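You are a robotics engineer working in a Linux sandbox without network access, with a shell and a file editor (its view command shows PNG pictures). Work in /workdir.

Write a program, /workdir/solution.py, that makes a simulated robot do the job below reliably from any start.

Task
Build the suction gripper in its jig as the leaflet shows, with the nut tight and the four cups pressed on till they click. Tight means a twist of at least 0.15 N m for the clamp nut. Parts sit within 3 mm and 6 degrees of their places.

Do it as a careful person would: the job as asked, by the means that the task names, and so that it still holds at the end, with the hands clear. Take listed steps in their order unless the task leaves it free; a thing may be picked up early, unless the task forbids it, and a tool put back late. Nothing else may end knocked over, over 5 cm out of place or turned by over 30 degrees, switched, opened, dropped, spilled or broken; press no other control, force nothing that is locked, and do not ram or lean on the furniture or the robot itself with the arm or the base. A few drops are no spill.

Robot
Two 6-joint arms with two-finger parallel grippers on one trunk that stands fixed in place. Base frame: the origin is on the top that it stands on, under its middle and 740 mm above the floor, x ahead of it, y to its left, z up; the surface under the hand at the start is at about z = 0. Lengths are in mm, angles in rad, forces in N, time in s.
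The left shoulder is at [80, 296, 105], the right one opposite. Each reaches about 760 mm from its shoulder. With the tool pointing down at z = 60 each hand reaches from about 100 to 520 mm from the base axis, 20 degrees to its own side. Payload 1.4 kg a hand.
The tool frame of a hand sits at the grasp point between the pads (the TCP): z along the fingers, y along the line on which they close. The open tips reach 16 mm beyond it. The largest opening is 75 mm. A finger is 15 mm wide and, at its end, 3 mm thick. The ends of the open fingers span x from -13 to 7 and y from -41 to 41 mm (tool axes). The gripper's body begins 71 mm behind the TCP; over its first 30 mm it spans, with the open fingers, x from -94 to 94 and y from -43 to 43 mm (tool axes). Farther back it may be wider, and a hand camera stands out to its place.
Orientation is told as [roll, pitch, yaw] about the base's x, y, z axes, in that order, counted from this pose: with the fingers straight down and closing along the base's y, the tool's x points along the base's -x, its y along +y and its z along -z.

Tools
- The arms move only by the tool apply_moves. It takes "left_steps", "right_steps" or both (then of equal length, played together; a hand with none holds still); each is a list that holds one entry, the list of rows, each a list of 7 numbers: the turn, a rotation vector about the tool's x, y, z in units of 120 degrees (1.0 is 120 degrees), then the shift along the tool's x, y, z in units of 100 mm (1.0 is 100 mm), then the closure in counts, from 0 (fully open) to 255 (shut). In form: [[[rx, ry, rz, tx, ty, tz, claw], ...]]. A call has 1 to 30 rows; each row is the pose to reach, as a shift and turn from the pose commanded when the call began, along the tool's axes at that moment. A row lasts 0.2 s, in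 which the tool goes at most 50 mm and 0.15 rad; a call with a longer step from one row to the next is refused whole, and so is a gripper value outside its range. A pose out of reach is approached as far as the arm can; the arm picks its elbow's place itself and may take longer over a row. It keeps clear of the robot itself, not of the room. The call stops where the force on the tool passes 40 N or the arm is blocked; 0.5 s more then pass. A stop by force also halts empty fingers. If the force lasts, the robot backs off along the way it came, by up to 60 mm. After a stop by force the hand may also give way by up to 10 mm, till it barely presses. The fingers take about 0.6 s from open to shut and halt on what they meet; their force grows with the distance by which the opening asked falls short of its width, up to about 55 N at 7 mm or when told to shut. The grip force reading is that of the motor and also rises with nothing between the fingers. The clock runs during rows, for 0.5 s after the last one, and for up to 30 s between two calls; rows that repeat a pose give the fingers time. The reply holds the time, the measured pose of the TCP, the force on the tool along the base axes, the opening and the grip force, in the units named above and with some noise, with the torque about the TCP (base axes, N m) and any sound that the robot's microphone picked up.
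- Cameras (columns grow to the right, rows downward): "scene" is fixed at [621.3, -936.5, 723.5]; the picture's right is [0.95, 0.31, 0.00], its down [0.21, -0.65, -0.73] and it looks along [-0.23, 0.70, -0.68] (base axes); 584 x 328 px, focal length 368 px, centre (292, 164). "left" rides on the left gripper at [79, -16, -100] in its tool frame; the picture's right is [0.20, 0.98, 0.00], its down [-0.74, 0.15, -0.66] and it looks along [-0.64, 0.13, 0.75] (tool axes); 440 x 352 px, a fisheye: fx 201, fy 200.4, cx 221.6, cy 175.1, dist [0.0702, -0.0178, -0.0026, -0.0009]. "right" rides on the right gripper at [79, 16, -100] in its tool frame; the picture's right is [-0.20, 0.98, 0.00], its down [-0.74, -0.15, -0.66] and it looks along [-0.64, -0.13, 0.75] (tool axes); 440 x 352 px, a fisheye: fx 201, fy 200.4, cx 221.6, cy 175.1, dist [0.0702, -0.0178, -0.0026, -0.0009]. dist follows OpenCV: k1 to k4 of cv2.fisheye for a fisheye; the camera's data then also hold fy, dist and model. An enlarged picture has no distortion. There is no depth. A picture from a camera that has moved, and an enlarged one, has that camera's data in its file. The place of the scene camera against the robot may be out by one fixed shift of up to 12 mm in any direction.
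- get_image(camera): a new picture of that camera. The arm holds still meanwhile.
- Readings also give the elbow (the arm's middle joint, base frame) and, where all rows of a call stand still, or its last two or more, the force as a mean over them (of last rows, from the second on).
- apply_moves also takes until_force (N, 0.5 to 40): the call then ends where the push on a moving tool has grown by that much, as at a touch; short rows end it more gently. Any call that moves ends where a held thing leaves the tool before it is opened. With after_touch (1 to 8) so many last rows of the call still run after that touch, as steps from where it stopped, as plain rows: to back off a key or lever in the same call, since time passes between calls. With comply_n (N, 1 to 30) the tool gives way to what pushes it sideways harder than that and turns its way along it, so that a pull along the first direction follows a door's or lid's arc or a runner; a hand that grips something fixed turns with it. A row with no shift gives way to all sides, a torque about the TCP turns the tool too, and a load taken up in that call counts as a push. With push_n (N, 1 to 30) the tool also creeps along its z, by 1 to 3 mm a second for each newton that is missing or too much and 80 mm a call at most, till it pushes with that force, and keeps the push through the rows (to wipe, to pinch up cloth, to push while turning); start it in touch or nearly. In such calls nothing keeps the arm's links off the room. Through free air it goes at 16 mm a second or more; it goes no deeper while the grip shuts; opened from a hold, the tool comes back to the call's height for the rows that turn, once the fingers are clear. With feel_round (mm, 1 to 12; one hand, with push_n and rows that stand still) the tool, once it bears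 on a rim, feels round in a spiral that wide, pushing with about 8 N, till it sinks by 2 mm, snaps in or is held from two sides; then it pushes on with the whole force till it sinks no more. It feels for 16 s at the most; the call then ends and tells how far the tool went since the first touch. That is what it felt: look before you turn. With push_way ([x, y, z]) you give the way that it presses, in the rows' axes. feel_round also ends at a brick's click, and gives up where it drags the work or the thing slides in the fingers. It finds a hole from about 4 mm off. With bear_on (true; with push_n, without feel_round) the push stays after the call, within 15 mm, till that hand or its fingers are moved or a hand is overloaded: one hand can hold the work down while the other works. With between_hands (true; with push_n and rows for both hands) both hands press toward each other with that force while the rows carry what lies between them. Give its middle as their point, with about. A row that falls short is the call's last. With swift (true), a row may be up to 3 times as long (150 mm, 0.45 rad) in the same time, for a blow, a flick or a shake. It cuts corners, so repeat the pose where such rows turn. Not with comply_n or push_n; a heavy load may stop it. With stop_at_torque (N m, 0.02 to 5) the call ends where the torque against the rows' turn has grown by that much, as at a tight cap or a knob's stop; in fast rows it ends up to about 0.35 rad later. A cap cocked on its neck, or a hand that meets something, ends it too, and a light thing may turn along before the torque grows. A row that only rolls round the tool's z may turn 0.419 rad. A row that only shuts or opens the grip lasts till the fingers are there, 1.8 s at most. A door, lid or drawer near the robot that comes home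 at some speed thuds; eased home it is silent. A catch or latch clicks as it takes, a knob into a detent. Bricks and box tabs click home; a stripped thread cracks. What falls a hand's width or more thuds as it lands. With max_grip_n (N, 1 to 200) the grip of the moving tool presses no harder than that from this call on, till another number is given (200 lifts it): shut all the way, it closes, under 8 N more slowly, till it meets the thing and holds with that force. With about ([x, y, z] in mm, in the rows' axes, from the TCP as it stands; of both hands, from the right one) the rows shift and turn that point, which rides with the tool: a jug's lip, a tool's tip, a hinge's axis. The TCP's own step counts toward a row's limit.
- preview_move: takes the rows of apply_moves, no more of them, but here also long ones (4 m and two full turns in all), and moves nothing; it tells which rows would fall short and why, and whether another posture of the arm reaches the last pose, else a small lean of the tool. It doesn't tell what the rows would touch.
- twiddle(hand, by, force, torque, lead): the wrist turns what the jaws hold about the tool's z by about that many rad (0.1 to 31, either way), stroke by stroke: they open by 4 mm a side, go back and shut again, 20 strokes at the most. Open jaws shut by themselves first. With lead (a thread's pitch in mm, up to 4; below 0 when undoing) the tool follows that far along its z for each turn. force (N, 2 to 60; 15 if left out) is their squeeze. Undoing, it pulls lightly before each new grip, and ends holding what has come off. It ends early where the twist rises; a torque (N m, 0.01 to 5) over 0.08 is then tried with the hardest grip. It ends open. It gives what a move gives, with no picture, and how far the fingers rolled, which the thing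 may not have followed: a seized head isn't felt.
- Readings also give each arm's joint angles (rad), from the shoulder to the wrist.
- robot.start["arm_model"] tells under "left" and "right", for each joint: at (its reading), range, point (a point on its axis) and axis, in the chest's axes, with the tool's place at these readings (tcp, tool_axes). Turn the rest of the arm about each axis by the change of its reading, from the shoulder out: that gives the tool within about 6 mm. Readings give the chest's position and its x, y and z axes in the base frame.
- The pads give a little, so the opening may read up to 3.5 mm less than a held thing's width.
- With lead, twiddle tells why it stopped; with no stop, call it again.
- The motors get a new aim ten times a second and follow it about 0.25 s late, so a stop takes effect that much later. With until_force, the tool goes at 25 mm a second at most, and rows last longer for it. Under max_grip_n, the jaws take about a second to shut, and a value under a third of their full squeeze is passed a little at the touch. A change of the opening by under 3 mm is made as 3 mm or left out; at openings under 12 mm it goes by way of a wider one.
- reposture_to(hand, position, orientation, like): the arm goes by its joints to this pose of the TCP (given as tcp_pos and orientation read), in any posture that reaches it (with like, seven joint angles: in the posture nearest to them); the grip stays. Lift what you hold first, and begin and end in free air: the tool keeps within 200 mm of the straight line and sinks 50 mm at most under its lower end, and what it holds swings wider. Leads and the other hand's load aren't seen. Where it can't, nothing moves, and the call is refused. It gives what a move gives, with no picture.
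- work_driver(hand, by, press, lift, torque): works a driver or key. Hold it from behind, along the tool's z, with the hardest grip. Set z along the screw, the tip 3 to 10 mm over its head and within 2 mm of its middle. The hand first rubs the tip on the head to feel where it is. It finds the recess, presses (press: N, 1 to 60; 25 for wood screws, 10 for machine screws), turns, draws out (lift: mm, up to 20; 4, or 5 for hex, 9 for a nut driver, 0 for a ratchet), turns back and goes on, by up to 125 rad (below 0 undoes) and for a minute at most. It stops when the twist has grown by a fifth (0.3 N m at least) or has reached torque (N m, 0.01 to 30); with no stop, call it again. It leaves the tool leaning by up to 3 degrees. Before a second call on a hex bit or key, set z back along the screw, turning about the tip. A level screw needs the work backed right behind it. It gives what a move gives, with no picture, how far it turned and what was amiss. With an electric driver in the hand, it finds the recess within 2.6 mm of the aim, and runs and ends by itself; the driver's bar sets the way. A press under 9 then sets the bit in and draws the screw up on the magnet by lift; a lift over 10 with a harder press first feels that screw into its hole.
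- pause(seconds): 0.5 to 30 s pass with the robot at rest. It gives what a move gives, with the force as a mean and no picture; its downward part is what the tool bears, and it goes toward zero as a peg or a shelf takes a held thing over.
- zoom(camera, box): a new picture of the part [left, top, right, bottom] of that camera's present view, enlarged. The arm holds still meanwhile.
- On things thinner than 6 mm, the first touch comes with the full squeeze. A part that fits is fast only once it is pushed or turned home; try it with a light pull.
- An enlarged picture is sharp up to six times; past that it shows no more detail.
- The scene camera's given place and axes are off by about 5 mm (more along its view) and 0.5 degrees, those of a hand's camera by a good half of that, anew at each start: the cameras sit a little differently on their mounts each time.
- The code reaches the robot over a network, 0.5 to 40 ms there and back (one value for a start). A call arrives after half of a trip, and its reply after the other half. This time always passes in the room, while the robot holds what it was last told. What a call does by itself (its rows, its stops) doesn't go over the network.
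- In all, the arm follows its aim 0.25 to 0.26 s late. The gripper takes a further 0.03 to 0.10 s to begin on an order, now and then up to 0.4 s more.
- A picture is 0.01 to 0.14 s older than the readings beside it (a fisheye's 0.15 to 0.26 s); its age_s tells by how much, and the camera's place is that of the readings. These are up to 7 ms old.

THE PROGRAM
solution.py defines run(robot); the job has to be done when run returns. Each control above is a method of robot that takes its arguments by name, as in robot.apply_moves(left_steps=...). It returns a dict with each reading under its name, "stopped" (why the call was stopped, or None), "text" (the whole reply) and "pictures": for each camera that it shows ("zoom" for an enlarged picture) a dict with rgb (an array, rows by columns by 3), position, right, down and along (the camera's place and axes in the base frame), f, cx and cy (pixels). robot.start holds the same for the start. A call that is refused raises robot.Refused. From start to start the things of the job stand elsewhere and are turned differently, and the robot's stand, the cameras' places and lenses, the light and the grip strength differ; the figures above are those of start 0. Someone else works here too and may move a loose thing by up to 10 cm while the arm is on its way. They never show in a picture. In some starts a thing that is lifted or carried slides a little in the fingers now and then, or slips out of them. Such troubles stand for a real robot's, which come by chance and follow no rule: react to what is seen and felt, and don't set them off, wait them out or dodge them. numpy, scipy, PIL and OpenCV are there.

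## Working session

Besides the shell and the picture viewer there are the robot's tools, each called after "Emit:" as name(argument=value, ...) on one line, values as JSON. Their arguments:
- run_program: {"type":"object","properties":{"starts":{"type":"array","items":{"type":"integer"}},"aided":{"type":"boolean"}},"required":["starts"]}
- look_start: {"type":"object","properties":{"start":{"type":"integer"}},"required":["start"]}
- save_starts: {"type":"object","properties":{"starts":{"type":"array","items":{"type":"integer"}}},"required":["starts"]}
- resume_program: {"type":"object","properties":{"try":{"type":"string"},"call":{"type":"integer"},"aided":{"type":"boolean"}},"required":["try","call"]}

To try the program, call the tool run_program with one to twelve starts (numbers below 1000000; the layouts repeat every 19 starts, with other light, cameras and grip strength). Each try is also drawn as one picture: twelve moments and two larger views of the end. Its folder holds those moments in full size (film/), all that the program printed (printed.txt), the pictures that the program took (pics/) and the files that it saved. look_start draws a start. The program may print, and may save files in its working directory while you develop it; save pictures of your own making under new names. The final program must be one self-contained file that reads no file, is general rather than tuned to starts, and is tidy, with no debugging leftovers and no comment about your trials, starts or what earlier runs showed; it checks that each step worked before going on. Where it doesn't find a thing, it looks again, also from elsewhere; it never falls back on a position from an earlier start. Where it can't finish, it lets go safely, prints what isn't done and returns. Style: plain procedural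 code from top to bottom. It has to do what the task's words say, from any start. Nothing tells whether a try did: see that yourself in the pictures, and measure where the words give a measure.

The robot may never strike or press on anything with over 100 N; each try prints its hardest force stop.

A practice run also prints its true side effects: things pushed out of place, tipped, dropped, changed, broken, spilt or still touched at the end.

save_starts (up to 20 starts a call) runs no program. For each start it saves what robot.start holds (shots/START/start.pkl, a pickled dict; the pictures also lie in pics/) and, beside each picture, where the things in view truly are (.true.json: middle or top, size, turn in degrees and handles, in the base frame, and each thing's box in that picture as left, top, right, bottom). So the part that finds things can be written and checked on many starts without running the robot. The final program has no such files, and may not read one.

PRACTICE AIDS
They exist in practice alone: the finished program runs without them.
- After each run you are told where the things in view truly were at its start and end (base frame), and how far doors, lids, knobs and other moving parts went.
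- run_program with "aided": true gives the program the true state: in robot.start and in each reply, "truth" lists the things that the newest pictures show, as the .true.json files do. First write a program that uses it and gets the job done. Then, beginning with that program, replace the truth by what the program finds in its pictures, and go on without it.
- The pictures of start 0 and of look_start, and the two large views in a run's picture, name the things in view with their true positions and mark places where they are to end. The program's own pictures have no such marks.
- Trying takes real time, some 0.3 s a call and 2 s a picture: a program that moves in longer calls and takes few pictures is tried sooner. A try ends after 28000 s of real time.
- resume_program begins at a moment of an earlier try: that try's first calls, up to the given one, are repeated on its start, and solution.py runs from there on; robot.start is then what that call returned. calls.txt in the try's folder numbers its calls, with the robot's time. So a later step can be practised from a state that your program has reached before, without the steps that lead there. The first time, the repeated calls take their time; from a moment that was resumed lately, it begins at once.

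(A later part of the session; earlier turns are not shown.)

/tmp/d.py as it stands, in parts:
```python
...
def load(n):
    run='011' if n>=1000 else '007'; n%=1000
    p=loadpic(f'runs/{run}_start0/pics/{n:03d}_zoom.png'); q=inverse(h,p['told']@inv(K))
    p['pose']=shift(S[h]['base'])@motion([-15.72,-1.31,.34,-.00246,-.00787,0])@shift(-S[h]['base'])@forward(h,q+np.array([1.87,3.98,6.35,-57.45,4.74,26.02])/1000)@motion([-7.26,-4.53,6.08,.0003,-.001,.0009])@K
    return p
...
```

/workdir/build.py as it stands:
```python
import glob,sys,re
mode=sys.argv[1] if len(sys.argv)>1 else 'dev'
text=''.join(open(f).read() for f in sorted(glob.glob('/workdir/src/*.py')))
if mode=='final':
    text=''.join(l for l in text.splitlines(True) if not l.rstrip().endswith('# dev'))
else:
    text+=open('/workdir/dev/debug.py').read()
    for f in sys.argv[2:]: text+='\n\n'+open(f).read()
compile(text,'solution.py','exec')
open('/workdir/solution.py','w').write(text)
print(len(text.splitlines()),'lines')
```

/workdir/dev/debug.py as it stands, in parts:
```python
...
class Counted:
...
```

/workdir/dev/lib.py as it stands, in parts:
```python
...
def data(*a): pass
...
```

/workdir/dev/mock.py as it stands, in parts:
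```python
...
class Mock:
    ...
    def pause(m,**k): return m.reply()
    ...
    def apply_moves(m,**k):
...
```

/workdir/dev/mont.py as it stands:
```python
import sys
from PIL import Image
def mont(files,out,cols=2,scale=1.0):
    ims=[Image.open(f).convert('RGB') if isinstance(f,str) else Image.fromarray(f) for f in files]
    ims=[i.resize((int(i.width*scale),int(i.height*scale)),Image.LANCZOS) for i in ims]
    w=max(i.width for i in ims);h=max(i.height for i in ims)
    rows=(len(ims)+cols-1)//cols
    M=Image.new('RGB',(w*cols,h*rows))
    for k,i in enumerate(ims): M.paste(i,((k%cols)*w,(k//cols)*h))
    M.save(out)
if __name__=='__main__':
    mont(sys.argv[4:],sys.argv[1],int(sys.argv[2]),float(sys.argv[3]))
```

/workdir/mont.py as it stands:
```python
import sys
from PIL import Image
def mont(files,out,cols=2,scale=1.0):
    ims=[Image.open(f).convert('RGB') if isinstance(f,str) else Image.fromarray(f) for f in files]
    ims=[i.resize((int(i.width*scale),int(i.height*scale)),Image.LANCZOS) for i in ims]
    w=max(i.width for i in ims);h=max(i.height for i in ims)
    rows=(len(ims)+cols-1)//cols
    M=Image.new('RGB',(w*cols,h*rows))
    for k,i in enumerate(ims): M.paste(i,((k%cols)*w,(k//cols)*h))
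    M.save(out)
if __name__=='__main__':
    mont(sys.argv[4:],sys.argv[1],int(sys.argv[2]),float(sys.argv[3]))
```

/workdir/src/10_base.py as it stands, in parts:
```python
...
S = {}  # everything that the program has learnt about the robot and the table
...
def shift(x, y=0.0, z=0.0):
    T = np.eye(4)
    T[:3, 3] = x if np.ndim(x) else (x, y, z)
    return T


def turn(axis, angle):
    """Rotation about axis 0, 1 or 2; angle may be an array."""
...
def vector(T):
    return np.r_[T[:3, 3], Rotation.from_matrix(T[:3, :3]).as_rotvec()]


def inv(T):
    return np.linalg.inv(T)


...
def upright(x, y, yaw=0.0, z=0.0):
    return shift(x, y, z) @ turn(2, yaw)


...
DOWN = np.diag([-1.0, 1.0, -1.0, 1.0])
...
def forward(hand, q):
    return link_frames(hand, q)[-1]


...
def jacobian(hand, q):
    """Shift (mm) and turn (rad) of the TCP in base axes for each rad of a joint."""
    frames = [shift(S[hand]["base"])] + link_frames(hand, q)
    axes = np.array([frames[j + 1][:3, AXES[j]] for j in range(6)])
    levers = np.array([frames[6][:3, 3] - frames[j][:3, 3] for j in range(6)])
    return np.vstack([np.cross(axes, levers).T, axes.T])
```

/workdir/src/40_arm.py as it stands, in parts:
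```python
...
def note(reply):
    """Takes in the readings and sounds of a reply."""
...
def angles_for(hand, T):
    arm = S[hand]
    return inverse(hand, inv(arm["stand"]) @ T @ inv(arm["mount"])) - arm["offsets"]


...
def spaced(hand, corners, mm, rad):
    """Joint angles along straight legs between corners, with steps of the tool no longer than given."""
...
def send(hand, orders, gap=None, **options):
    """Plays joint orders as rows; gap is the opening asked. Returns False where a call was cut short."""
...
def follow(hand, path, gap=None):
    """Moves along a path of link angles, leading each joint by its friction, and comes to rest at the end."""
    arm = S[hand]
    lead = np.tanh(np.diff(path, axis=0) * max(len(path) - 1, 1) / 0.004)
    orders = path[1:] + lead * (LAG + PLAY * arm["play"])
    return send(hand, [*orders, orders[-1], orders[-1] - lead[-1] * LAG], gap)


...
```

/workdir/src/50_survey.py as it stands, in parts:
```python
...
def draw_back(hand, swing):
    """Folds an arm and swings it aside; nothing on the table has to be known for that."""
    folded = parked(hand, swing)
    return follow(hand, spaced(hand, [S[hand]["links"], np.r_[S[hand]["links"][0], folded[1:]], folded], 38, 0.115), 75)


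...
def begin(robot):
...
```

```bash
cd /workdir; cat /tmp/d4.py | head -30; ls runs | tail -8; cat runs/016_start3/log.txt | tail -75 | cut -c1-200
```

```text
exec(open('/workdir/dev/lib.py').read())
def records(run):
    f=open(f'/workdir/runs/{run}/data.pkl','rb'); R=[]
    try:
        while True: R.append(pickle.load(f))
    except EOFError: return R
R=records('016_start3')
np.set_printoptions(precision=1)
for r in R:
    if r[1]=='pulse' and (84<=r[0]<=100 or 179<=r[0]<=182):
        _,_,q0,order,push,q1=r; print(r[0],'need',(order-q0)*1e3,'push',push*1e3,'went',(q1-q0)*1e3)
R=records('016_start15')
for r in R:
    if r[1]=='send' and 112<r[0]<123: print(r[0],r[2],len(r[3]),r[3][-1]*1e3,(r[4]-r[3][-1])*1e3,r[5])
015_start0
015_start15
015_start3
015_start7
016_start0
016_start15
016_start3
016_start7
 228  181 #100    settle [1.9, 5.8, 6.3, 5.9, 3.1, 1.1, 1.0] 0.9 [-0.55 -0.18 -1.78 -0.8  -0.76  0.53]
 228  181 #100    hover [  0.7    0.23  15.79   5.26 -16.42   0.89] [-2.9 -1.8 -2.1]
 229  183 #101    sunk [ 0.31  0.12  3.8  -8.3  20.84  0.81] [ 0.5 -0.2 -0.9]
 230  184 #102    down [ 0.9   0.31 -2.06 -0.64  0.5   0.69] [1.9 0.9 1.9]
 231  187 #104 checkpoint before 1 stem
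 232  187 #104 plan stem [296.85 -41.89] right cost 0.2 tilt 12 to None
 234  189 #106    relocate stem 0.88 0.89 [ 0.69 -0.03 -0.55] 0.0 197
 234  189 #106    relocate spring 0.33 0.86 [-2.56 -6.35  0.09] -0.889 197
 237  189 #107    relocate stem 0.9 0.76 [ 0.09 -0.23 -0.17] 0.0 988
 240  198 #112    settle [3.5, 1.9, 1.4, 1.1] 1.1 [-1.59  0.4  -0.66 -3.4  -0.91  4.28]
 241  199 #113    closed 8.8 [-0.99 -0.24  0.15 -0.64 -3.65  5.83] [-0.99  0.01  0.16  1.26 -3.64  6.  ]
 242  201 #114 checkpoint held stem
 246  205 #117    in hand 0.53 [-0.84 -0.27 -0.51 -3.43 11.86  0.7 ] 621
 246  205 #117    jig 0.75 33 [-0.53  0.69  0.15 -0.39 -0.37  1.57]
 251  212 #122    settle [5.2, 4.8, 3.7, 4.1, 1.9, 0.5] 0.5 [-1.41 -1.92  0.38  0.09 -0.98 -3.23]
 251  212 #122    hover [  0.57   1.25  15.77  10.81 -10.27  -1.97] [ 2.  -0.6  0.5]
 252  214 #123    sunk [ 0.85  0.85  5.55 -8.89  5.11 -2.7 ] [-3.8 -1.7 -1.8]
 253  216 #124    down [ 1.33  1.18 -2.36 -2.89 -0.55 -2.2 ] [3.3 1.  2. ]
 255  219 #126 checkpoint before 2 stem
 255  219 #126 plan stem [ 436.45 -160.04] right cost 0.2 tilt 12 to None
 256  220 #128    relocate stem 0.88 0.97 [-0.69 -2.69 -0.59] 0.0 201
 258  220 #129    relocate stem 0.88 0.81 [-0.54 -0.14  0.83] -0.0 1052
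 262  230 #135    settle [4.3, 2.5, 2.5, 1.4] 0.5 [ 1.5   0.58  0.13  1.43  2.4  -2.1 ]
 263  231 #136    closed 8.8 [ 0.49  0.1   0.18  2.28  1.93 -3.59] [ 0.51 -0.01  0.2  -0.62  1.99 -2.89]
 264  233 #137 checkpoint held stem
 267  236 #140    in hand 0.5 [ 0.66 -0.08 -0.03 -0.19  5.07  0.17] 640
 267  236 #140    jig 0.93 26 [ 0.05  0.28  0.37 -0.49 -1.04 -1.05]
 274  246 #147    settle [6.9, 3.0, 3.7, 3.2, 2.1, 2.7, 1.8] 1.4 [-0.14 -1.96  5.16 -0.94  0.15 -1.14]
 274  246 #147    hover [  2.42   1.07  16.99   7.24 -17.65  -0.93] [-0.8 -0.2  0.4]
 276  248 #148    sunk [ 0.22  0.29  4.11 -6.53 18.14 -0.79] [-0.8 -0.5 -0.6]
 277  249 #149    down [ 0.5   0.45 -0.95  0.18  1.25 -0.74] [1.8 0.6 1.5]
 279  252 #151 checkpoint before 3 stem
 279  252 #151 plan stem [216.7  140.02] right cost 0.6 tilt 12 to None
 281  255 #153    relocate stem 0.89 0.92 [ 0.66 -3.74 -0.28] -0.0 193
 282  255 #153    relocate stem 0.9 0.93 [ 1.19 -3.58 -0.21] 0.0 193
 282  255 #153    relocate spring 0.35 0.79 [0.43 1.   0.83] -0.246 193
 284  255 #154    relocate stem 0.92 0.78 [-0.39 -0.49  0.46] 0.0 889
 288  265 #160    settle [5.1, 3.2, 2.4, 1.9] 1.3 [-0.35  4.62 -5.49 -0.18  2.16 -1.39]
 289  266 #161    closed 8.8 [-0.95 -0.44  0.9   2.08 -1.34 -1.01] [-1.03 -0.    0.85 -0.2  -1.74 -0.95]
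 290  268 #162 checkpoint held stem
 296  275 #165    in hand 0.54 [ 0.29 -0.47 -0.33 -3.25 22.72  1.65] 618
 296  275 #165    jig 0.79 33 [ 0.12 -0.36 -0.19 -0.65  0.64 -1.23]
 300  280 #169    settle [7.6, 4.1, 3.7, 2.1, 0.5] 0.5 [-0.69 -3.6  -0.47  1.3   0.19  2.29]
 300  280 #169    hover [ 0.7   1.48 15.37 16.29 -9.25  2.91] [-0.2  0.3 -0.9]
 301  282 #170    sunk [  0.42   0.76   4.1  -17.5    8.34   3.01] [-1.8 -0.9 -1.3]
 302  284 #171    down [ 0.73  1.38 -2.87 -0.51 -0.71  2.79] [ 2.5 -0.9  1.9]
 304  286 #173 checkpoint before 4 stem
 304  286 #173 plan stem [283.76 158.27] right cost 0.9 tilt 24 to None
 307  290 #175    relocate stem 0.85 0.94 [-1.4  -0.19 -0.06] -0.0 188
 307  290 #175    relocate spring 0.36 1.25 [-0.66 -0.93  0.74] -0.046 188
 309  290 #176    relocate stem 0.92 0.77 [-0.85 -0.84  0.93] 0.0 814
 313  300 #182    settle [10.0, 8.0, 7.2, 6.3] 3.4 [  1.61 -18.56  16.9   -1.14   2.26   2.41]
 314  301 #183    closed 8.8 [ 0.76  0.5  -4.91  1.49 -2.88  0.98] [ 1.05  0.01 -5.07  0.66 -2.22  1.49]
 315  303 #184 checkpoint held stem
 319  308 #187    in hand 0.46 [ 0.06 -0.4  -0.62 -3.2   1.66  1.35] 549
 320  308 #187    jig 0.51 78 [-0.58 -0.16  0.11  0.75 -0.41 -0.73]
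 326  316 #193    settle [7.1, 4.7, 3.2, 1.7, 2.6, 1.2, 0.6] 0.6 [ 1.31 -2.17 -1.04  1.6  -0.16  2.65]
 326  316 #193    hover [ 1.05  1.67 15.68 21.97 -8.33  1.05] [ 0.4  0.6 -0.5]
 328  318 #194    sunk [  0.68   0.26   9.29 -16.64   3.67   1.02] [-0.3  0.3  4.2]
 330  320 #196    in hand 0.53 [ 0.75 -0.34 -0.76 -1.05 -8.28 -0.56] 539
 330  320 #196    jig 0.56 83 [-0.3  -0.02  0.01  0.93  1.4   1.64]
 337  330 #203    settle [2.6, 2.9, 1.9, 1.6, 0.8, 3.2, 1.6] 0.3 [ 0.6  -3.25  1.44 -1.39  1.18 -0.31]
 337  330 #203    hover [ 0.42  1.76 15.99 21.24 -5.62 -0.36] [-0.3  0.2  0.7]
 338  332 #204    sunk [ -0.12  -0.04   9.65 -17.59   7.01  -0.52] [-1.4 -0.5  5.4]
 340  333 #206    in hand 0.5 [ 0.36  0.05 -0.56  0.66 -1.54 -0.57] 530
 340  333 #206    jig 0.54 84 [0.   0.33 0.08 1.38 1.22 0.21]
 344  339 #210    settle [2.4, 4.6, 2.9, 0.8, 0.7] 0.7 [-0.08 -1.03 -0.82 -0.85 -0.32  0.87]
 344  339 #210    hover [ 0.49  1.28 15.79 20.94 -7.45  0.8 ] [-3.  -0.5 -1.3]
 346  341 #211    sunk [  0.98   1.39   9.59 -13.4    1.61  -0.18] [-1.6  0.2  4.9]
 347  342 #213    in hand 0.51 [ 0.34  0.04 -0.25  0.83 31.24 -0.02] 522
 348  342 #213    jig 0.55 93 [-0.11 -0.11 -0.07  0.42  1.28  0.84]
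 354  352 #220    settle [2.8, 4.9, 4.1, 2.2, 1.4, 0.9, 0.8] 0.5 [ 1.81  0.29 -0.59 -1.11  1.64  1.02]
 354  352 #220    hover [ 0.58  1.36 16.1  22.69 -6.19 -0.14] [-1.1 -0.4 -0.6]
 356  354 #221    sunk [  0.62   1.67   9.85 -10.82   3.91   0.82] [-2.  -2.3  3.2]
 357  355 #222 checkpoint end
```

```bash
cd /workdir; grep -h checkpoint runs/016_start3/log.txt runs/016_start7/log.txt | head -30; ls runs/016_start3 | grep state; head -5 runs/016_start3/calls.txt; cat dev/lib.py
```

```text
 199  138 #69 checkpoint before 0 hub
 209  154 #80 checkpoint held hub
 231  187 #104 checkpoint before 1 stem
 242  201 #114 checkpoint held stem
 255  219 #126 checkpoint before 2 stem
 264  233 #137 checkpoint held stem
 279  252 #151 checkpoint before 3 stem
 290  268 #162 checkpoint held stem
 304  286 #173 checkpoint before 4 stem
 315  303 #184 checkpoint held stem
 357  355 #222 checkpoint end
 249  194 #84 checkpoint before 0 hub
 270  220 #99 checkpoint held hub
 284  241 #112 checkpoint before 1 stem
 295  256 #123 checkpoint held stem
 333  303 #157 checkpoint before 2 stem
 345  320 #168 checkpoint held stem
 388  374 #207 checkpoint end
state_0069.pkl
state_0080.pkl
state_0104.pkl
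state_0114.pkl
state_0126.pkl
state_0137.pkl
state_0151.pkl
state_0162.pkl
state_0173.pkl
state_0184.pkl
state_0222.pkl
1 1.3 s reposture_to
2 2.1 s reposture_to
3 7.3 s apply_moves
4 13.9 s apply_moves
5 14.0 s get_image
import glob,pickle,json,sys,os,time
for _f in sorted(glob.glob('/workdir/src/*.py')): exec(compile(open(_f).read(),_f,'exec'))
def log(*a): print(*a)
def show(*a): pass
def data(*a): pass
def milli(T): return vector(T) * [1, 1, 1, 1000, 1000, 1000]
from PIL import Image
sys.path.insert(0,'/workdir/dev')
from mont import mont
np.set_printoptions(precision=2,suppress=True,linewidth=200)
for _h,_y in (('left',300),('right',-300)): S.setdefault(_h,{})['base']=np.array([60,_y,105.])
def loadpic(f):
    p=json.load(open(f[:-4]+'.json')); p['rgb']=np.array(Image.open(f).convert('RGB')); return prepared(p)
def gam(im): return (255*(im/255.)**0.65).astype(np.uint8)
def overlay(p,bodies,others=(),k=2):
    im=cv2.resize(gam(p['rgb']),None,fx=k,fy=k,interpolation=cv2.INTER_CUBIC)
    for i,(sh,T) in enumerate(bodies):
        pts,n,ch=outline(p,sh,T,list(others)+[b for j,b in enumerate(bodies) if j!=i],2000)
        if not len(pts): continue
        uv=pixels(p,moved(T,pts)); off,st=matches(p,uv,n,ch,2.5)
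        for u,o,s in zip(uv,off,st):
            cv2.circle(im,tuple((((u+.5)*k-.5)*16).round().astype(int)),20,(0,255,0) if abs(o)<1.2 and s>1.8 else (255,0,255),-1,cv2.LINE_AA,4)
    return im
def readT(r,h):
    T=np.eye(4); T[:3,:3]=Rotation.from_euler('xyz',r[h+'_orientation']).as_matrix()
    return shift(r[h+'_tcp_pos'])@T@DOWN
def cost(views,reach=3):
    tot=0;n=0
    for p,sh,T,others in views:
        pts,nr,ch=outline(p,sh,T,others,2000)
        if not len(pts): continue
        off,st=matches(p,pixels(p,moved(T,pts)),nr,ch,reach)
        tot+=np.sum(np.where(st>1.5,1-np.exp(-(off/(reach/2.5))**2),1)); n+=len(pts)
    return tot/n
def descend(f,x,steps,rounds=6,shrink=.6):
    x=np.array(x,float); steps=np.array(steps,float)*np.ones(len(x)); best=f(x)
    for r in range(rounds):
        for i in range(len(x)):
            if not steps[i]: continue
            for s in (1,-1):
                moved_=False
                while True:
                    y=x.copy(); y[i]+=s*steps[i]; c=f(y)
                    if c<best: best,x,moved_=c,y,True
                    else: break
                if moved_: break
        steps*=shrink
    return x,best
def rawpic(f):
    p=json.load(open(f[:-4]+'.json')); p['rgb']=np.array(Image.open(f).convert('RGB')); return p
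class Replay:
    """gives back the pictures of a run from call n on"""
    def __init__(m,run,n): m.files=[f for f in sorted(glob.glob(f'/workdir/runs/{run}/pics/*.png')) if int(os.path.basename(f).split('_')[0])>=n]
    def get_image(m,camera): return dict(pictures={camera:rawpic(m.files.pop(0))})
    def zoom(m,**k): return dict(pictures=dict(zoom=rawpic(m.files.pop(0))))
def state(run,n=None):
    f=sorted(glob.glob(f'/workdir/runs/{run}/state_*.pkl'))[-1] if n is None else f'/workdir/runs/{run}/state_{n:04d}.pkl'
    S.clear(); S.update(pickle.load(open(f,'rb')))
def moment(run,call,hand=None):
    """S as it was when that call's picture was taken, and the picture"""
    n,light=pickle.load(open(f'/workdir/runs/{run}/meta_{call:04d}.pkl','rb')); S.clear(); S.update(light)
    f=[f for f in sorted(glob.glob(f'/workdir/runs/{run}/pics/*.png'),key=lambda f:int(os.path.basename(f).split('_')[0])) if not os.path.basename(f).startswith('000')][n-1]
    p=prepared(rawpic(f)); hand=hand or S['working']
    if hand!='scene': p['pose']=tool_at(hand)@S[hand]['lens']
    return p
```

```bash
cd /workdir; cat > dev/t_id.py <<'EOF'
def run(robot):
    begin(Counted(robot))
    hand = "right"; arm = S[hand]
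    draw_back(hand, 1.3)
    for r, tilt in ((240, 0.2), (380, 0.2), (500, 0.35), (640, 0.8)):
        T = upright(*arm["base"][:2], -1.3) @ shift(r, 0, 125) @ turn(1, -tilt) @ DOWN
        q0 = angles_for(hand, T)
        follow(hand, spaced(hand, [arm["links"], q0], 38, 0.115))
        order = arm["q"].copy()
        for way, n in ((1, 14), (-1, 24), (1, 20)):
            for k in range(n):
                order = order + way * 0.004
                send(hand, [order])
                data("step", r, order, arm["q"], S["t"], arm["force"])
            for k in range(2):
                note(S["robot"].pause(seconds=1.5))
                data("step", r, order, arm["q"], S["t"], arm["force"])
EOF
python3 build.py dev dev/t_id.py
```

```text
1622 lines
```

Emit:
run_program(starts=[7,3])

```text
start 7: the program crashed; ended at 180 s after 198 calls; force stops 0; side effects: none; picture: runs/017_start7/film.png
truly, at the start (base frame, mm): square hub middle [265.0, 3.0, 35.0], turned -138.0 degrees; long arm middle [347.0, 30.0, 8.0], turned -44.0 degrees; short arm middle [583.0, -200.0, 11.0], turned -114.0 degrees; vacuum ejector middle [470.0, -363.0, 11.0], turned -35.0 degrees; cup stem middle [183.0, -180.0, 36.0], turned -143.0 degrees; coil spring middle [199.0, 152.0, 12.0], turned -23.0 degrees; cup stem middle [351.0, 83.0, 36.0], turned -66.0 degrees; cup stem middle [213.0, 73.0, 36.0], turned 90.0 degrees; coil spring middle [72.0, 132.0, 12.0], turned 66.0 degrees; cup stem middle [83.0, 20.0, 36.0], turned 157.0 degrees; clamp nut middle [501.0, -444.0, 9.0], turned 53.0 degrees; suction cup middle [415.0, -405.0, 16.0], turned 143.0 degrees; suction cup middle [610.0, -370.0, 16.0], turned 116.0 degrees; suction cup middle [461.0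, -89.0, 16.0], turned -165.0 degrees; suction cup middle [553.0, -286.0, 16.0], turned -46.0 degrees; assembly jig middle [364.0, -202.0, 12.0], turned -45.0 degrees
truly, at the end (base frame, mm): square hub middle [265.0, 3.0, 35.0], turned -138.0 degrees; long arm middle [347.0, 30.0, 8.0], turned -44.0 degrees; short arm middle [583.0, -200.0, 11.0], turned -114.0 degrees; vacuum ejector middle [470.0, -363.0, 11.0], turned -35.0 degrees; cup stem middle [183.0, -180.0, 36.0], turned -143.0 degrees; coil spring middle [199.0, 152.0, 12.0], turned -23.0 degrees; cup stem middle [351.0, 83.0, 36.0], turned -66.0 degrees; cup stem middle [213.0, 73.0, 36.0], turned 90.0 degrees; coil spring middle [72.0, 132.0, 12.0], turned 66.0 degrees; cup stem middle [83.0, 20.0, 36.0], turned 157.0 degrees; clamp nut middle [501.0, -444.0, 9.0], turned 53.0 degrees; suction cup middle [415.0, -405.0, 16.0], turned 143.0 degrees; suction cup middle [610.0, -370.0, 16.0], turned 116.0 degrees; suction cup middle [461.0, -89.0, 16.0], turned -165.0 degrees; suction cup middle [553.0, -286.0, 16.0], turned -46.0 degrees; leaflet middle [580.0, 38.0, 133.0], turned -47.0 degrees
Traceback (most recent call last):
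  File "solution.py", line 1613, in run
    follow(hand, spaced(hand, [arm["links"], q0], 38, 0.115))
                 ~~~~~~^^^^^^^^^^^^^^^^^^^^^^^^^^^^^^^^^^^^^
  File "solution.py", line 764, in spaced
    path += list(np.linspace(a, b, 1 + max(1, int(np.ceil(steps))))[1:])
                                              ~~~^^^^^^^^^^^^^^^^
ValueError: cannot convert float NaN to integer

start 3: the program crashed; ended at 180 s after 198 calls; force stops 0; side effects: none; picture: runs/017_start3/film.png
truly, at the start (base frame, mm): long arm middle [467.0, -12.0, 8.0], turned -90.0 degrees; short arm middle [429.0, -361.0, 11.0], turned 98.0 degrees; vacuum ejector middle [202.0, -389.0, 11.0], turned 91.0 degrees; cup stem middle [442.0, -152.0, 36.0], turned -58.0 degrees; coil spring middle [514.0, 93.0, 12.0], turned -136.0 degrees; cup stem middle [302.0, -33.0, 36.0], turned 92.0 degrees; coil spring middle [266.0, 237.0, 12.0], turned 175.0 degrees; cup stem middle [282.0, 164.0, 36.0], turned 130.0 degrees; coil spring middle [358.0, 291.0, 12.0], turned -63.0 degrees; cup stem middle [218.0, 142.0, 36.0], turned -159.0 degrees; coil spring middle [380.0, -24.0, 12.0], turned -49.0 degrees; clamp nut middle [357.0, -465.0, 9.0], turned -100.0 degrees; suction cup middle [372.0, -534.0, 16.0], turned 8.0 degrees; suction cup middle [114.0, -510.0, 16.0], turned 74.0 degrees; suction cup middle [273.0, -621.0, 16.0], turned -56.0 degrees; suction cup middle [160.0, -312.0, 16.0], turned -15.0 degrees
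truly, at the end (base frame, mm): square hub middle [158.0, -102.0, 35.0], turned 21.0 degrees; long arm middle [467.0, -12.0, 8.0], turned -90.0 degrees; short arm middle [429.0, -361.0, 11.0], turned 98.0 degrees; vacuum ejector middle [202.0, -389.0, 11.0], turned 91.0 degrees; cup stem middle [442.0, -152.0, 36.0], turned -58.0 degrees; coil spring middle [514.0, 93.0, 12.0], turned -136.0 degrees; coil spring middle [266.0, 237.0, 12.0], turned 175.0 degrees; cup stem middle [282.0, 164.0, 36.0], turned 130.0 degrees; coil spring middle [358.0, 291.0, 12.0], turned -63.0 degrees; cup stem middle [218.0, 142.0, 36.0], turned -159.0 degrees; coil spring middle [380.0, -24.0, 12.0], turned -49.0 degrees; clamp nut middle [357.0, -465.0, 9.0], turned -100.0 degrees; suction cup middle [372.0, -534.0, 16.0], turned 8.0 degrees; suction cup middle [114.0, -510.0, 16.0], turned 74.0 degrees; suction cup middle [273.0, -621.0, 16.0], turned -56.0 degrees; suction cup middle [160.0, -312.0, 16.0], turned -15.0 degrees
Traceback (most recent call last):
  File "solution.py", line 1613, in run
    follow(hand, spaced(hand, [arm["links"], q0], 38, 0.115))
                 ~~~~~~^^^^^^^^^^^^^^^^^^^^^^^^^^^^^^^^^^^^^
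  File "solution.py", line 764, in spaced
    path += list(np.linspace(a, b, 1 + max(1, int(np.ceil(steps))))[1:])
                                              ~~~^^^^^^^^^^^^^^^^
ValueError: cannot convert float NaN to integer
```

```bash
cd /workdir; cat >> dev/lib.py <<'EOF'
def records(run,kind=None):
    f=open(f'/workdir/runs/{run}/data.pkl','rb'); R=[]
    try:
        while True: R.append(pickle.load(f))
    except EOFError: return [r for r in R if kind in (None,r[1])]
EOF
cat > /tmp/p1.py <<'EOF'
exec(open('/workdir/dev/lib.py').read())
W,H=330,250
img=np.full((3*H,6*W,3),255,np.uint8)
for run,col in (('017_start7',(200,0,0)),('017_start3',(0,0,200))):
    R=records(run,'step')
    for i,r in enumerate((240,380,500)):
        o=np.array([x[3] for x in R if x[2]==r]); q=np.array([x[4] for x in R if x[2]==r])
        for j in range(6):
            x=np.arange(len(o))*5+j*W+5; y=i*H+H/2-(o[:,j]-q[:,j])*1e3*3
            cv2.line(img,(j*W,i*H+H//2),(j*W+W,i*H+H//2),(0,0,0))
            for g in (-30,-20,-10,10,20,30): cv2.line(img,(j*W,i*H+H//2-3*g),(j*W+W,i*H+H//2-3*g),(220,220,220))
            cv2.polylines(img,[np.c_[x,y].astype(np.int32)],False,col,1,cv2.LINE_AA)
Image.fromarray(img).save('/tmp/a.png')
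R=records('017_start7','step')
o=np.array([x[3] for x in R if x[2]==380]); q=np.array([x[4] for x in R if x[2]==380])
np.set_printoptions(precision=1)
for k in range(1,44): print(k,(o[k]-q[k])*1e3,(q[k]-q[k-1])*1e3)
EOF
python3 /tmp/p1.py
```

```text
1 [3.1 7.1 8.4 7.  6.9 6.3] [0.5 0.5 0.1 0.2 0.  0.5]
2 [ 5.9 11.1 11.3 11.6  9.3  8. ] [ 1.1  0.   1.1 -0.6  1.6  2.3]
3 [ 9.1 14.1 16.3 14.1 14.2 12.2] [ 0.8  1.  -1.   1.4 -0.9 -0.2]
4 [11.3 18.4 13.2 17.9 17.7 14.5] [ 1.8 -0.3  7.1  0.3  0.5  1.7]
5 [ 5.4 22.2 14.7 17.2 13.2  8.7] [9.9 0.2 2.4 4.7 8.5 9.7]
6 [ 9.7 26.4  8.7 22.6 16.3 11.9] [-0.3 -0.1 10.  -1.4  0.9  0.8]
7 [ 7.7 18.1 13.1 15.7 13.7  9.1] [ 6.  12.3 -0.4 10.9  6.6  6.8]
8 [ 6.2 21.1 13.9 18.  11.7 11.6] [5.5 0.9 3.3 1.7 6.  1.5]
9 [10.1 25.6 14.5 20.9 17.  11.6] [ 0.1 -0.5  3.4  1.1 -1.4  4. ]
10 [ 6.  23.6 18.1 17.2 15.3  8.3] [8.2 6.1 0.3 7.7 5.7 7.3]
11 [ 6.3 21.4 20.5 13.3 14.1 11.4] [3.7 6.2 1.7 7.9 5.2 0.9]
12 [ 6.8 26.2 11.5 18.7 13.  10.1] [ 3.5 -0.8 12.9 -1.4  5.1  5.3]
13 [ 8.1 27.6 12.1 19.9 13.9 10.2] [2.6 2.6 3.4 2.9 3.1 3.8]
14 [ 4.7 23.4  9.7 20.6 10.3  9.8] [ 3.4  4.2  2.4 -0.7  3.6  0.4]
15 [ 4.7 22.3 10.4 19.5 10.4  9.8] [ 0.   1.1 -0.6  1.1 -0.1  0. ]
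16 [ 2.1 18.5  7.1 11.9  8.3  5.3] [-1.5 -0.2 -0.7  3.6 -1.9  0.5]
17 [ 1.2 15.9  3.2  7.9  4.6  1.5] [-3.  -1.5 -0.1  0.  -0.2 -0.2]
18 [-2.1 11.1  0.2  3.2  2.4 -1. ] [-0.7  0.8 -1.1  0.7 -1.9 -1.6]
19 [-5.6  8.2 -4.3  0.3 -1.6 -3.6] [-0.5 -1.1  0.5 -1.2  0.  -1.4]
20 [-4.6  3.1 -7.  -3.1 -3.5 -6.5] [-5.   1.1 -1.3 -0.5 -2.1 -1.1]
21 [ -8.3   0.2 -12.1  -5.8  -8.6 -12. ] [-0.3 -1.1  1.1 -1.3  1.1  1.5]
22 [ -9.   -3.7 -10.3 -10.7 -12.7 -13.9] [-3.3 -0.1 -5.8  0.9  0.1 -2.1]
23 [ -9.2  -8.6 -13.  -14.5 -16.  -11.1] [-3.8  0.9 -1.2 -0.2 -0.6 -6.8]
24 [ -3.4 -12.  -15.2 -18.7 -14.1 -14.2] [-9.8 -0.6 -1.8  0.2 -5.9 -0.9]
25 [ -7.7 -17.1  -9.1 -23.1 -17.  -16.5] [  0.3   1.1 -10.1   0.4  -1.1  -1.7]
26 [ -8.5 -19.6 -14.6 -19.3 -16.7 -15.3] [-3.2 -1.5  1.5 -7.8 -4.3 -5.2]
27 [ -4.  -23.6 -11.5 -23.9 -13.  -10.8] [-8.5  0.  -7.2  0.6 -7.7 -8.4]
28 [ -8.4 -27.  -15.4 -24.4 -17.1 -15.2] [ 0.4 -0.7 -0.  -3.5  0.1  0.4]
29 [ -6.3 -30.3 -18.6 -23.2 -13.3 -13.2] [-6.1 -0.6 -0.8 -5.2 -7.7 -6.1]
30 [ -6.5 -35.   -4.2 -27.1 -13.9 -12.4] [ -3.8   0.7 -18.5  -0.1  -3.5  -4.8]
31 [ -9.  -35.4  -8.9 -23.5 -15.5 -12.9] [-1.6 -3.6  0.8 -7.6 -2.4 -3.5]
32 [ -7.6 -36.1 -13.6 -21.5 -16.6 -11.5] [-5.4 -3.4  0.7 -6.  -2.9 -5.4]
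33 [ -9.1 -38.9 -16.6 -24.3 -18.2 -12.9] [-2.5 -1.2 -1.  -1.2 -2.4 -2.5]
34 [ -7.  -37.  -15.7 -23.  -16.2 -11.1] [-6.1 -5.9 -5.  -5.3 -6.  -5.9]
35 [ -7.6 -27.7 -20.2 -17.2 -15.4 -11.7] [ -3.4 -13.3   0.6  -9.8  -4.8  -3.3]
36 [ -7.2 -32.1 -22.2 -20.2 -17.2 -11.5] [-4.4  0.4 -2.  -1.  -2.2 -4.2]
37 [ -9.6 -35.9 -20.5 -22.  -16.  -14.9] [-1.6 -0.2 -5.7 -2.3 -5.3 -0.7]
38 [ -7.2 -36.6 -19.7 -25.3 -13.1 -14.7] [-6.4 -3.3 -4.8 -0.6 -6.9 -4.2]
39 [-10.2 -38.5 -14.5 -27.  -16.3 -16.8] [-0.9 -2.  -9.2 -2.4 -0.8 -1.9]
40 [ -9.9 -39.2  -8.5 -27.1 -15.9 -15.7] [-0.3  0.6 -6.1  0.2 -0.3 -1.1]
41 [ -9.5 -38.8  -7.5 -26.8 -15.8 -15.3] [-0.5 -0.4 -1.  -0.3 -0.1 -0.4]
42 [ -5.  -32.5  -5.  -19.6 -11.8 -11.8] [-0.5 -2.3  1.5 -3.2  0.   0.4]
43 [ -2.3 -28.7  -0.8 -14.4 -10.1  -9. ] [ 1.3  0.2 -0.2 -1.3  2.2  1.2]
```

View /tmp/a.png

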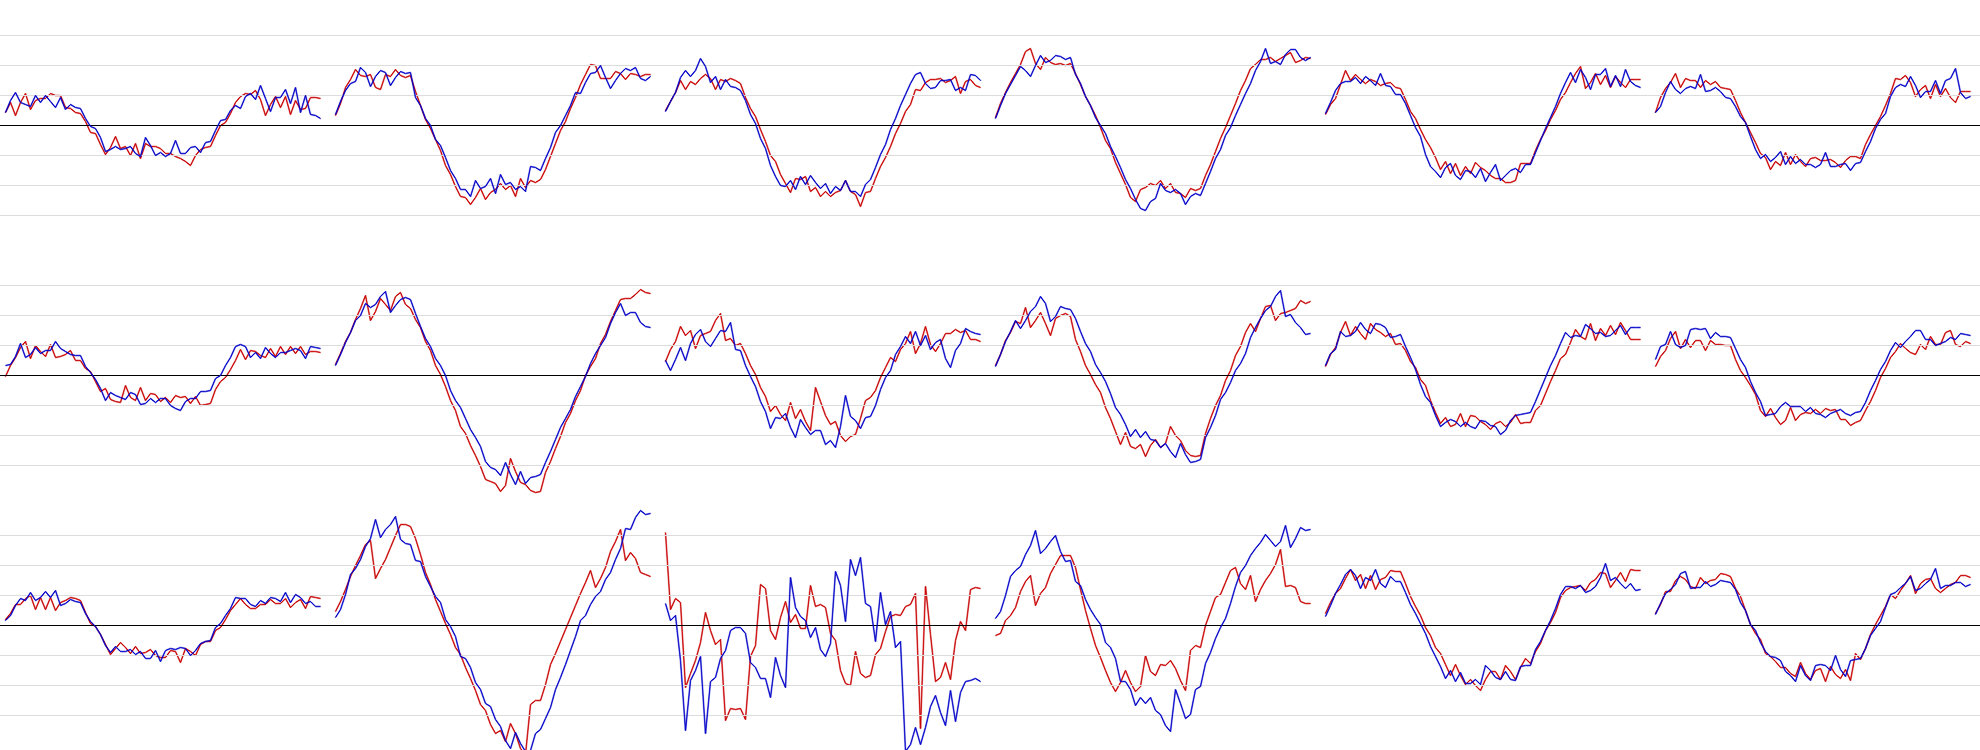

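```bash
cd /workdir; cat > /tmp/p2.py <<'EOF'
exec(open('/workdir/dev/lib.py').read())
R=records('017_start7','step')
np.set_printoptions(precision=1)
o=np.array([x[3] for x in R if x[2]==500]); q=np.array([x[4] for x in R if x[2]==500]); F=np.array([x[6] for x in R if x[2]==500])
print(q[0].round(3).tolist())
for k in range(1,44): print(k,(o[k]-q[k])[:4]*1e3,(q[k]-q[0])[:4]*1e3,F[k], (forward('right',o[k])-forward('right',q[k]))[:3,3])
EOF
python3 /tmp/p2.py
```

```text
[-1.297, 0.901, 0.471, 1.385, 0.003, 0.002]
1 [ 3.8  7.9  5.1 -2.7] [ 1.9  0.5 29.7  3.3] [-2.1  6.2 -2.6] [ 0.9  0.2 -5.1]
2 [ 7.  11.9  8.8  1.3] [ 2.8  0.6 30.   3.2] [-0.3 -2.4  0.8] [ 1.8  1.9 -8.1]
3 [ 6.9 16.2  7.4  3.1] [ 6.9  0.2 35.4  5.5] [-4.3 10.6 -4.2] [ 1.4  2.  -9.8]
4 [  8.8  19.9 -20.8   5.9] [ 9.   0.5 67.6  6.6] [ 0.8 -4.1  2.8] [ 2.9 -1.2 -4.1]
5 [  9.9  23.  -16.   11.1] [11.8  1.4 66.8  5.4] [-3.5  9.7 -3.9] [ 2.4  0.7 -7. ]
6 [  5.3  26.9 -11.7  14.5] [20.4  1.5 66.4  6.1] [ 0.5 -2.6  2.2] [  0.3   1.7 -10. ]
7 [ 9.  28.3 -5.9 16.4] [20.7  4.1 64.7  8.1] [-5.3 11.6 -3.6] [  1.3   3.4 -12.2]
8 [ 5.1 15.4  4.1  6.6] [28.7 21.  58.7 21.9] [-0.2  0.3  1.1] [ 0.3  2.4 -8.4]
9 [ 9.  18.8 -1.8 10.7] [28.7 21.7 68.6 21.9] [-0.1 -1.2  1.3] [ 1.6  2.9 -8.5]
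10 [ 4.8 21.8 -6.5 12.5] [36.9 22.6 77.3 24. ] [ 0.1 -2.5  2.6] [ 0.3  2.3 -8.7]
11 [ 7.7 25.8 -4.9 17.2] [38.1 22.6 79.6 23.3] [-0.6 -3.1  3.4] [  0.6   3.9 -11. ]
12 [  8.3  30.  -31.9  20.2] [ 41.4  22.4 110.6  24.3] [ 0.3 -4.6  2.5] [ 2.   0.5 -6. ]
13 [  9.2  33.5 -27.8  23.1] [ 44.6  23.  110.6  25.4] [-3.3  7.2 -2.8] [ 1.6  1.9 -8.6]
14 [  8.7  33.4 -28.1  23.2] [ 45.   23.  110.9  25.3] [-2.4  6.3 -0.8] [ 1.4  1.8 -8.5]
15 [  8.3  32.8 -27.7  23.3] [ 45.4  23.7 110.4  25.2] [-3.   5.9 -1.2] [ 1.2  1.9 -8.3]
16 [  4.3  28.9 -31.5  19.1] [ 45.4  23.6 110.3  25.4] [-3.8  8.3 -2.7] [ 0.4 -0.2 -5.6]
17 [  0.5  23.6 -10.6  11.7] [45.3 24.9 85.4 28.8] [-4.5 14.6 -4.6] [-1.3  0.9 -8.4]
18 [-0.3 17.6 -6.7  4.7] [42.1 26.8 77.4 31.8] [-1.4  4.   0.3] [-1.  -0.2 -6.6]
19 [-3.3 13.5 13.5 -1.2] [41.  26.9 53.3 33.7] [-4.1 13.2 -4. ] [-2.6  1.1 -9.7]
20 [-6.5  8.6 12.1 -6.9] [40.2 27.9 50.7 35.5] [-1.   3.1 -1.2] [-3.1 -0.7 -7. ]
21 [-10.    4.5  -1.9 -10.8] [39.7 28.  60.6 35.3] [ 2.1 -6.1  3.4] [-3.4 -4.1 -1.4]
22 [ -8.    0.5  -4.9 -15.1] [33.7 27.9 59.6 35.6] [ 0.9 -1.9  0.6] [-1.6 -5.1  1.3]
23 [ -5.8  -3.    2.4 -19.2] [27.6 27.4 48.3 35.8] [ 0.3  3.1 -0.7] [-0.4 -4.6  1.2]
24 [ -7.6  -7.6   7.9 -22. ] [25.3 28.  38.9 34.6] [ 1.6 -1.6  0.6] [-0.8 -4.5  2.1]
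25 [ -9.4  -9.9   0.9 -19.2] [23.2 26.3 41.8 27.8] [ 0.1  6.1 -2.9] [-1.1 -4.9  5. ]
26 [ -7.3 -14.1   3.5 -15. ] [17.  26.6 35.3 19.5] [ 3.4 -6.3  2. ] [-1.1 -3.4  6.3]
27 [ -9.5 -17.9  -1.2 -19.1] [15.2 26.4 35.9 19.6] [ 0.   4.  -3.6] [-1.3 -5.1  9.5]
28 [ -9.3 -21.7  -1.1 -22. ] [11.  26.2 31.9 18.5] [-0.3  1.3 -1.1] [-0.6 -5.5 11.5]
29 [ -8.1 -26.6  13.3 -20.6] [ 5.8 27.  13.4 13.1] [ 3.1 -9.7  3.2] [-0.8 -2.9 10. ]
30 [-10.1 -28.4   6.3 -10.2] [ 3.8 24.8 16.5 -1.3] [ 0.1  3.6 -2.7] [-2.1 -1.6 12.4]
31 [-10.9 -33.    6.8 -15.5] [ 0.7 25.4 11.9 -0. ] [ 2.5 -8.   1.3] [-2.1 -2.6 14.8]
32 [-10.7 -36.2   6.  -16.9] [-3.6 24.7  8.8 -2.5] [-0.1  4.7 -3.9] [-2.3 -3.  16.7]
33 [ -8.4 -35.2  -2.8 -13.3] [ -9.9  19.6  13.5 -10.2] [  4.6 -13.    3.4] [-1.6 -3.1 18.6]
34 [ -8.8 -38.7  -5.3 -13.4] [-13.4  19.1  12.  -14.1] [ 0.7 -2.8 -1.9] [-2.  -3.3 21.1]
35 [-12.3 -32.9 -15.2 -11.8] [-13.9   9.3  18.  -19.6] [ 3.6 -8.2  0.9] [-2.8 -4.6 21.1]
36 [ -7.9 -36.2 -19.4 -14.6] [-22.4   8.7  18.2 -20.9] [ 2.3 -5.4  0.4] [-1.2 -5.2 24.1]
37 [ -8.9 -41.1 -20.1 -18.7] [-25.4   9.5  14.8 -20.8] [ 0.5 -0.4 -3.1] [-1.3 -6.  27. ]
38 [-10.2 -43.1  -8.8 -22. ] [-28.1   7.5  -0.5 -21.5] [ 2.1 -4.  -1.4] [-1.7 -5.1 25.1]
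39 [ -6.5 -26.5 -16.   -8.4] [-35.8 -13.    2.8 -39.1] [  3.5 -10.1   3.5] [-1.2 -3.  18.4]
40 [ -5.5 -25.1 -17.3  -7. ] [-36.8 -14.5   4.1 -40.5] [ 3.1 -9.6  2.7] [-0.8 -2.8 18. ]
41 [ -5.7 -25.2 -16.9  -7.6] [-36.6 -14.4   3.6 -39.9] [ 2.9 -9.1  1.9] [-0.7 -2.8 17.9]
42 [ -1.9 -19.7  -9.8  -0.3] [-36.3 -15.9   0.6 -43.2] [-1.   6.8 -5.2] [ 0.2 -0.3 12.7]
43 [ -0.9 -13.3  -7.8   4.7] [-33.3 -18.3   2.6 -44.1] [-1.4  4.3 -4.7] [0.2 0.8 8.5]
```

```bash
cd /workdir; cat > /tmp/p3.py <<'EOF'
exec(open('/workdir/dev/lib.py').read())
np.set_printoptions(precision=2)
for run in ('017_start7','017_start3'):
  R=records(run,'step')
  for r in (240,380,500):
    o=np.array([x[3] for x in R if x[2]==r]); q=np.array([x[4] for x in R if x[2]==r]); F=np.array([x[6] for x in R if x[2]==r])
    A=np.array([np.linalg.inv(jacobian('right',qq)*np.array([1e-3]*3+[1]*3)[:,None]).T[:3]*(qq-oo) for oo,qq in zip(o,q)]).reshape(-1,6)
    A=np.c_[A,np.tile(np.eye(3),(len(o),1))]
    x,*_=np.linalg.lstsq(A,F.ravel(),rcond=None); res=(F.ravel()-A@x).reshape(-1,3)
    print(run,r,q[0],'kp',x[:6],'bias',x[6:],'res',res.std(0))
    if r==380 and run[-1]=='7': print(res[:,1].round(1))
EOF
python3 /tmp/p3.py
```

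```text
017_start7 240 [-1.3  -0.13  1.94  1.15  0.   -0.01] kp [  5.99  11.39  10.95 -21.86 -17.01  32.44] bias [ 0.06 -0.07 -0.24] res [0.56 0.7  0.73]
017_start7 380 [-1.29  0.4   1.33  1.21  0.    0.01] kp [ 58.94  37.44  36.31  -8.9  -24.18   1.19] bias [-0.05  0.03 -0.15] res [0.74 1.85 1.12]
[-2.2 -1.7  1.4  1.6 -0.8  2.1 -1.6  3.7 -0.2  1.1  0.   3.2 -1.1 -1.4  0.5  1.8  3.   1.4  1.8  1.9 -1.1 -0.2  2.7  0.2  1.2  2.  -0.4  2.6 -0.6 -0.1  1.8 -0.1 -0.5  0.7  1.3 -3.  -1.2 -0.1  0.2
  1.6  3.4  2.6 -0.7 -1.  -4.1 -4.6 -3.6  1.  -0.9 -1.5 -3.2  0.1  0.4 -2.8 -2.  -1.9  1.7 -0.5  0.2 -0.  -0.3 -1.9 -1.5 -0.7]
017_start7 500 [-1.3   0.9   0.47  1.39  0.    0.  ] kp [26.16 10.34 -2.63  0.46 46.93 -1.82] bias [-0.6   1.75 -0.94] res [1.72 5.58 2.93]
017_start3 240 [-1.31 -0.13  1.94  1.16  0.   -0.02] kp [ 14.77  27.16  27.33  -7.42 -22.32  29.5 ] bias [-0.09 -0.14 -0.16] res [0.5  0.8  0.82]
017_start3 380 [-1.3   0.4   1.33  1.21  0.   -0.01] kp [36.03 35.72 27.07 -7.53  7.   11.25] bias [ 0.03 -0.35  0.06] res [0.75 1.95 1.09]
017_start3 500 [-1.3   0.9   0.51  1.37  0.   -0.  ] kp [ 40.72  21.34  -0.66 -12.66  -2.06   7.69] bias [-0.63  2.04 -1.52] res [1.24 4.44 2.3 ]
```

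```bash
cd /workdir; cat > dev/t_id.py <<'EOF'
def raw(hand, rows):
    arm = S[hand]
    steps = [vector(step) for step in inv(forward(hand, arm["aim"])) @ forward(hand, np.array(rows))]
    steps = [[*(v[3:] / np.radians(120)), *(v[:3] / 100), arm["claw"]] for v in steps]
    reply = note(S["robot"].apply_moves(**{hand + "_steps": [steps]}))
    arm["aim"] = np.array(rows[-1])
    return np.r_[reply[hand + "_wrist_force"], reply[hand + "_ft_torque"]]
def run(robot):
    begin(Counted(robot))
    hand = "right"; arm = S[hand]
    draw_back(hand, 1.3)
    lag = np.array([8, 24, 16, 21, 15, 12]) / 1000
    for r, tilt in ((290, 0.2), (420, 0.2)):
        T = upright(*arm["base"][:2], -1.3) @ shift(r, 0, 115) @ turn(1, -tilt) @ DOWN
        q0 = angles_for(hand, T)
        follow(hand, spaced(hand, [arm["links"], q0], 38, 0.115))
        way = np.array([1, 1, -1, -1, 1, 1])
        for dist, n in ((0.03, 2), (0.03, 5), (0.06, 3), (0.015, 2)):
            for k in range(8):
                back = q0 - way * (dist + lag)
                rows = [back, back, *np.linspace(q0 - way * dist + way * lag, q0 + way * lag, n + 1), q0 + way * lag, q0]
                w = raw(hand, rows)
                data("approach", r, dist, n, q0, arm["q"], w)
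        for n in (1, 2):
            for amp in np.arange(0.8, 2.5, 0.15) / (1 if n == 1 else 1.2):
                for sign in (1, -1):
                    q = arm["q"].copy()
                    w = raw(hand, [q + sign * way * lag * amp] * n + [q])
                    data("pulse", r, n, sign, amp, q, arm["q"], w)
        for sign in (1, -1):
            for j in range(6):
                q = arm["q"].copy(); o = q + sign * 0.7 * lag * (np.arange(6) == j)
                w = raw(hand, [o] * 3)
                data("load", r, j, o, arm["q"], w)
EOF
python3 build.py dev dev/t_id.py
```

```text
1639 lines
```

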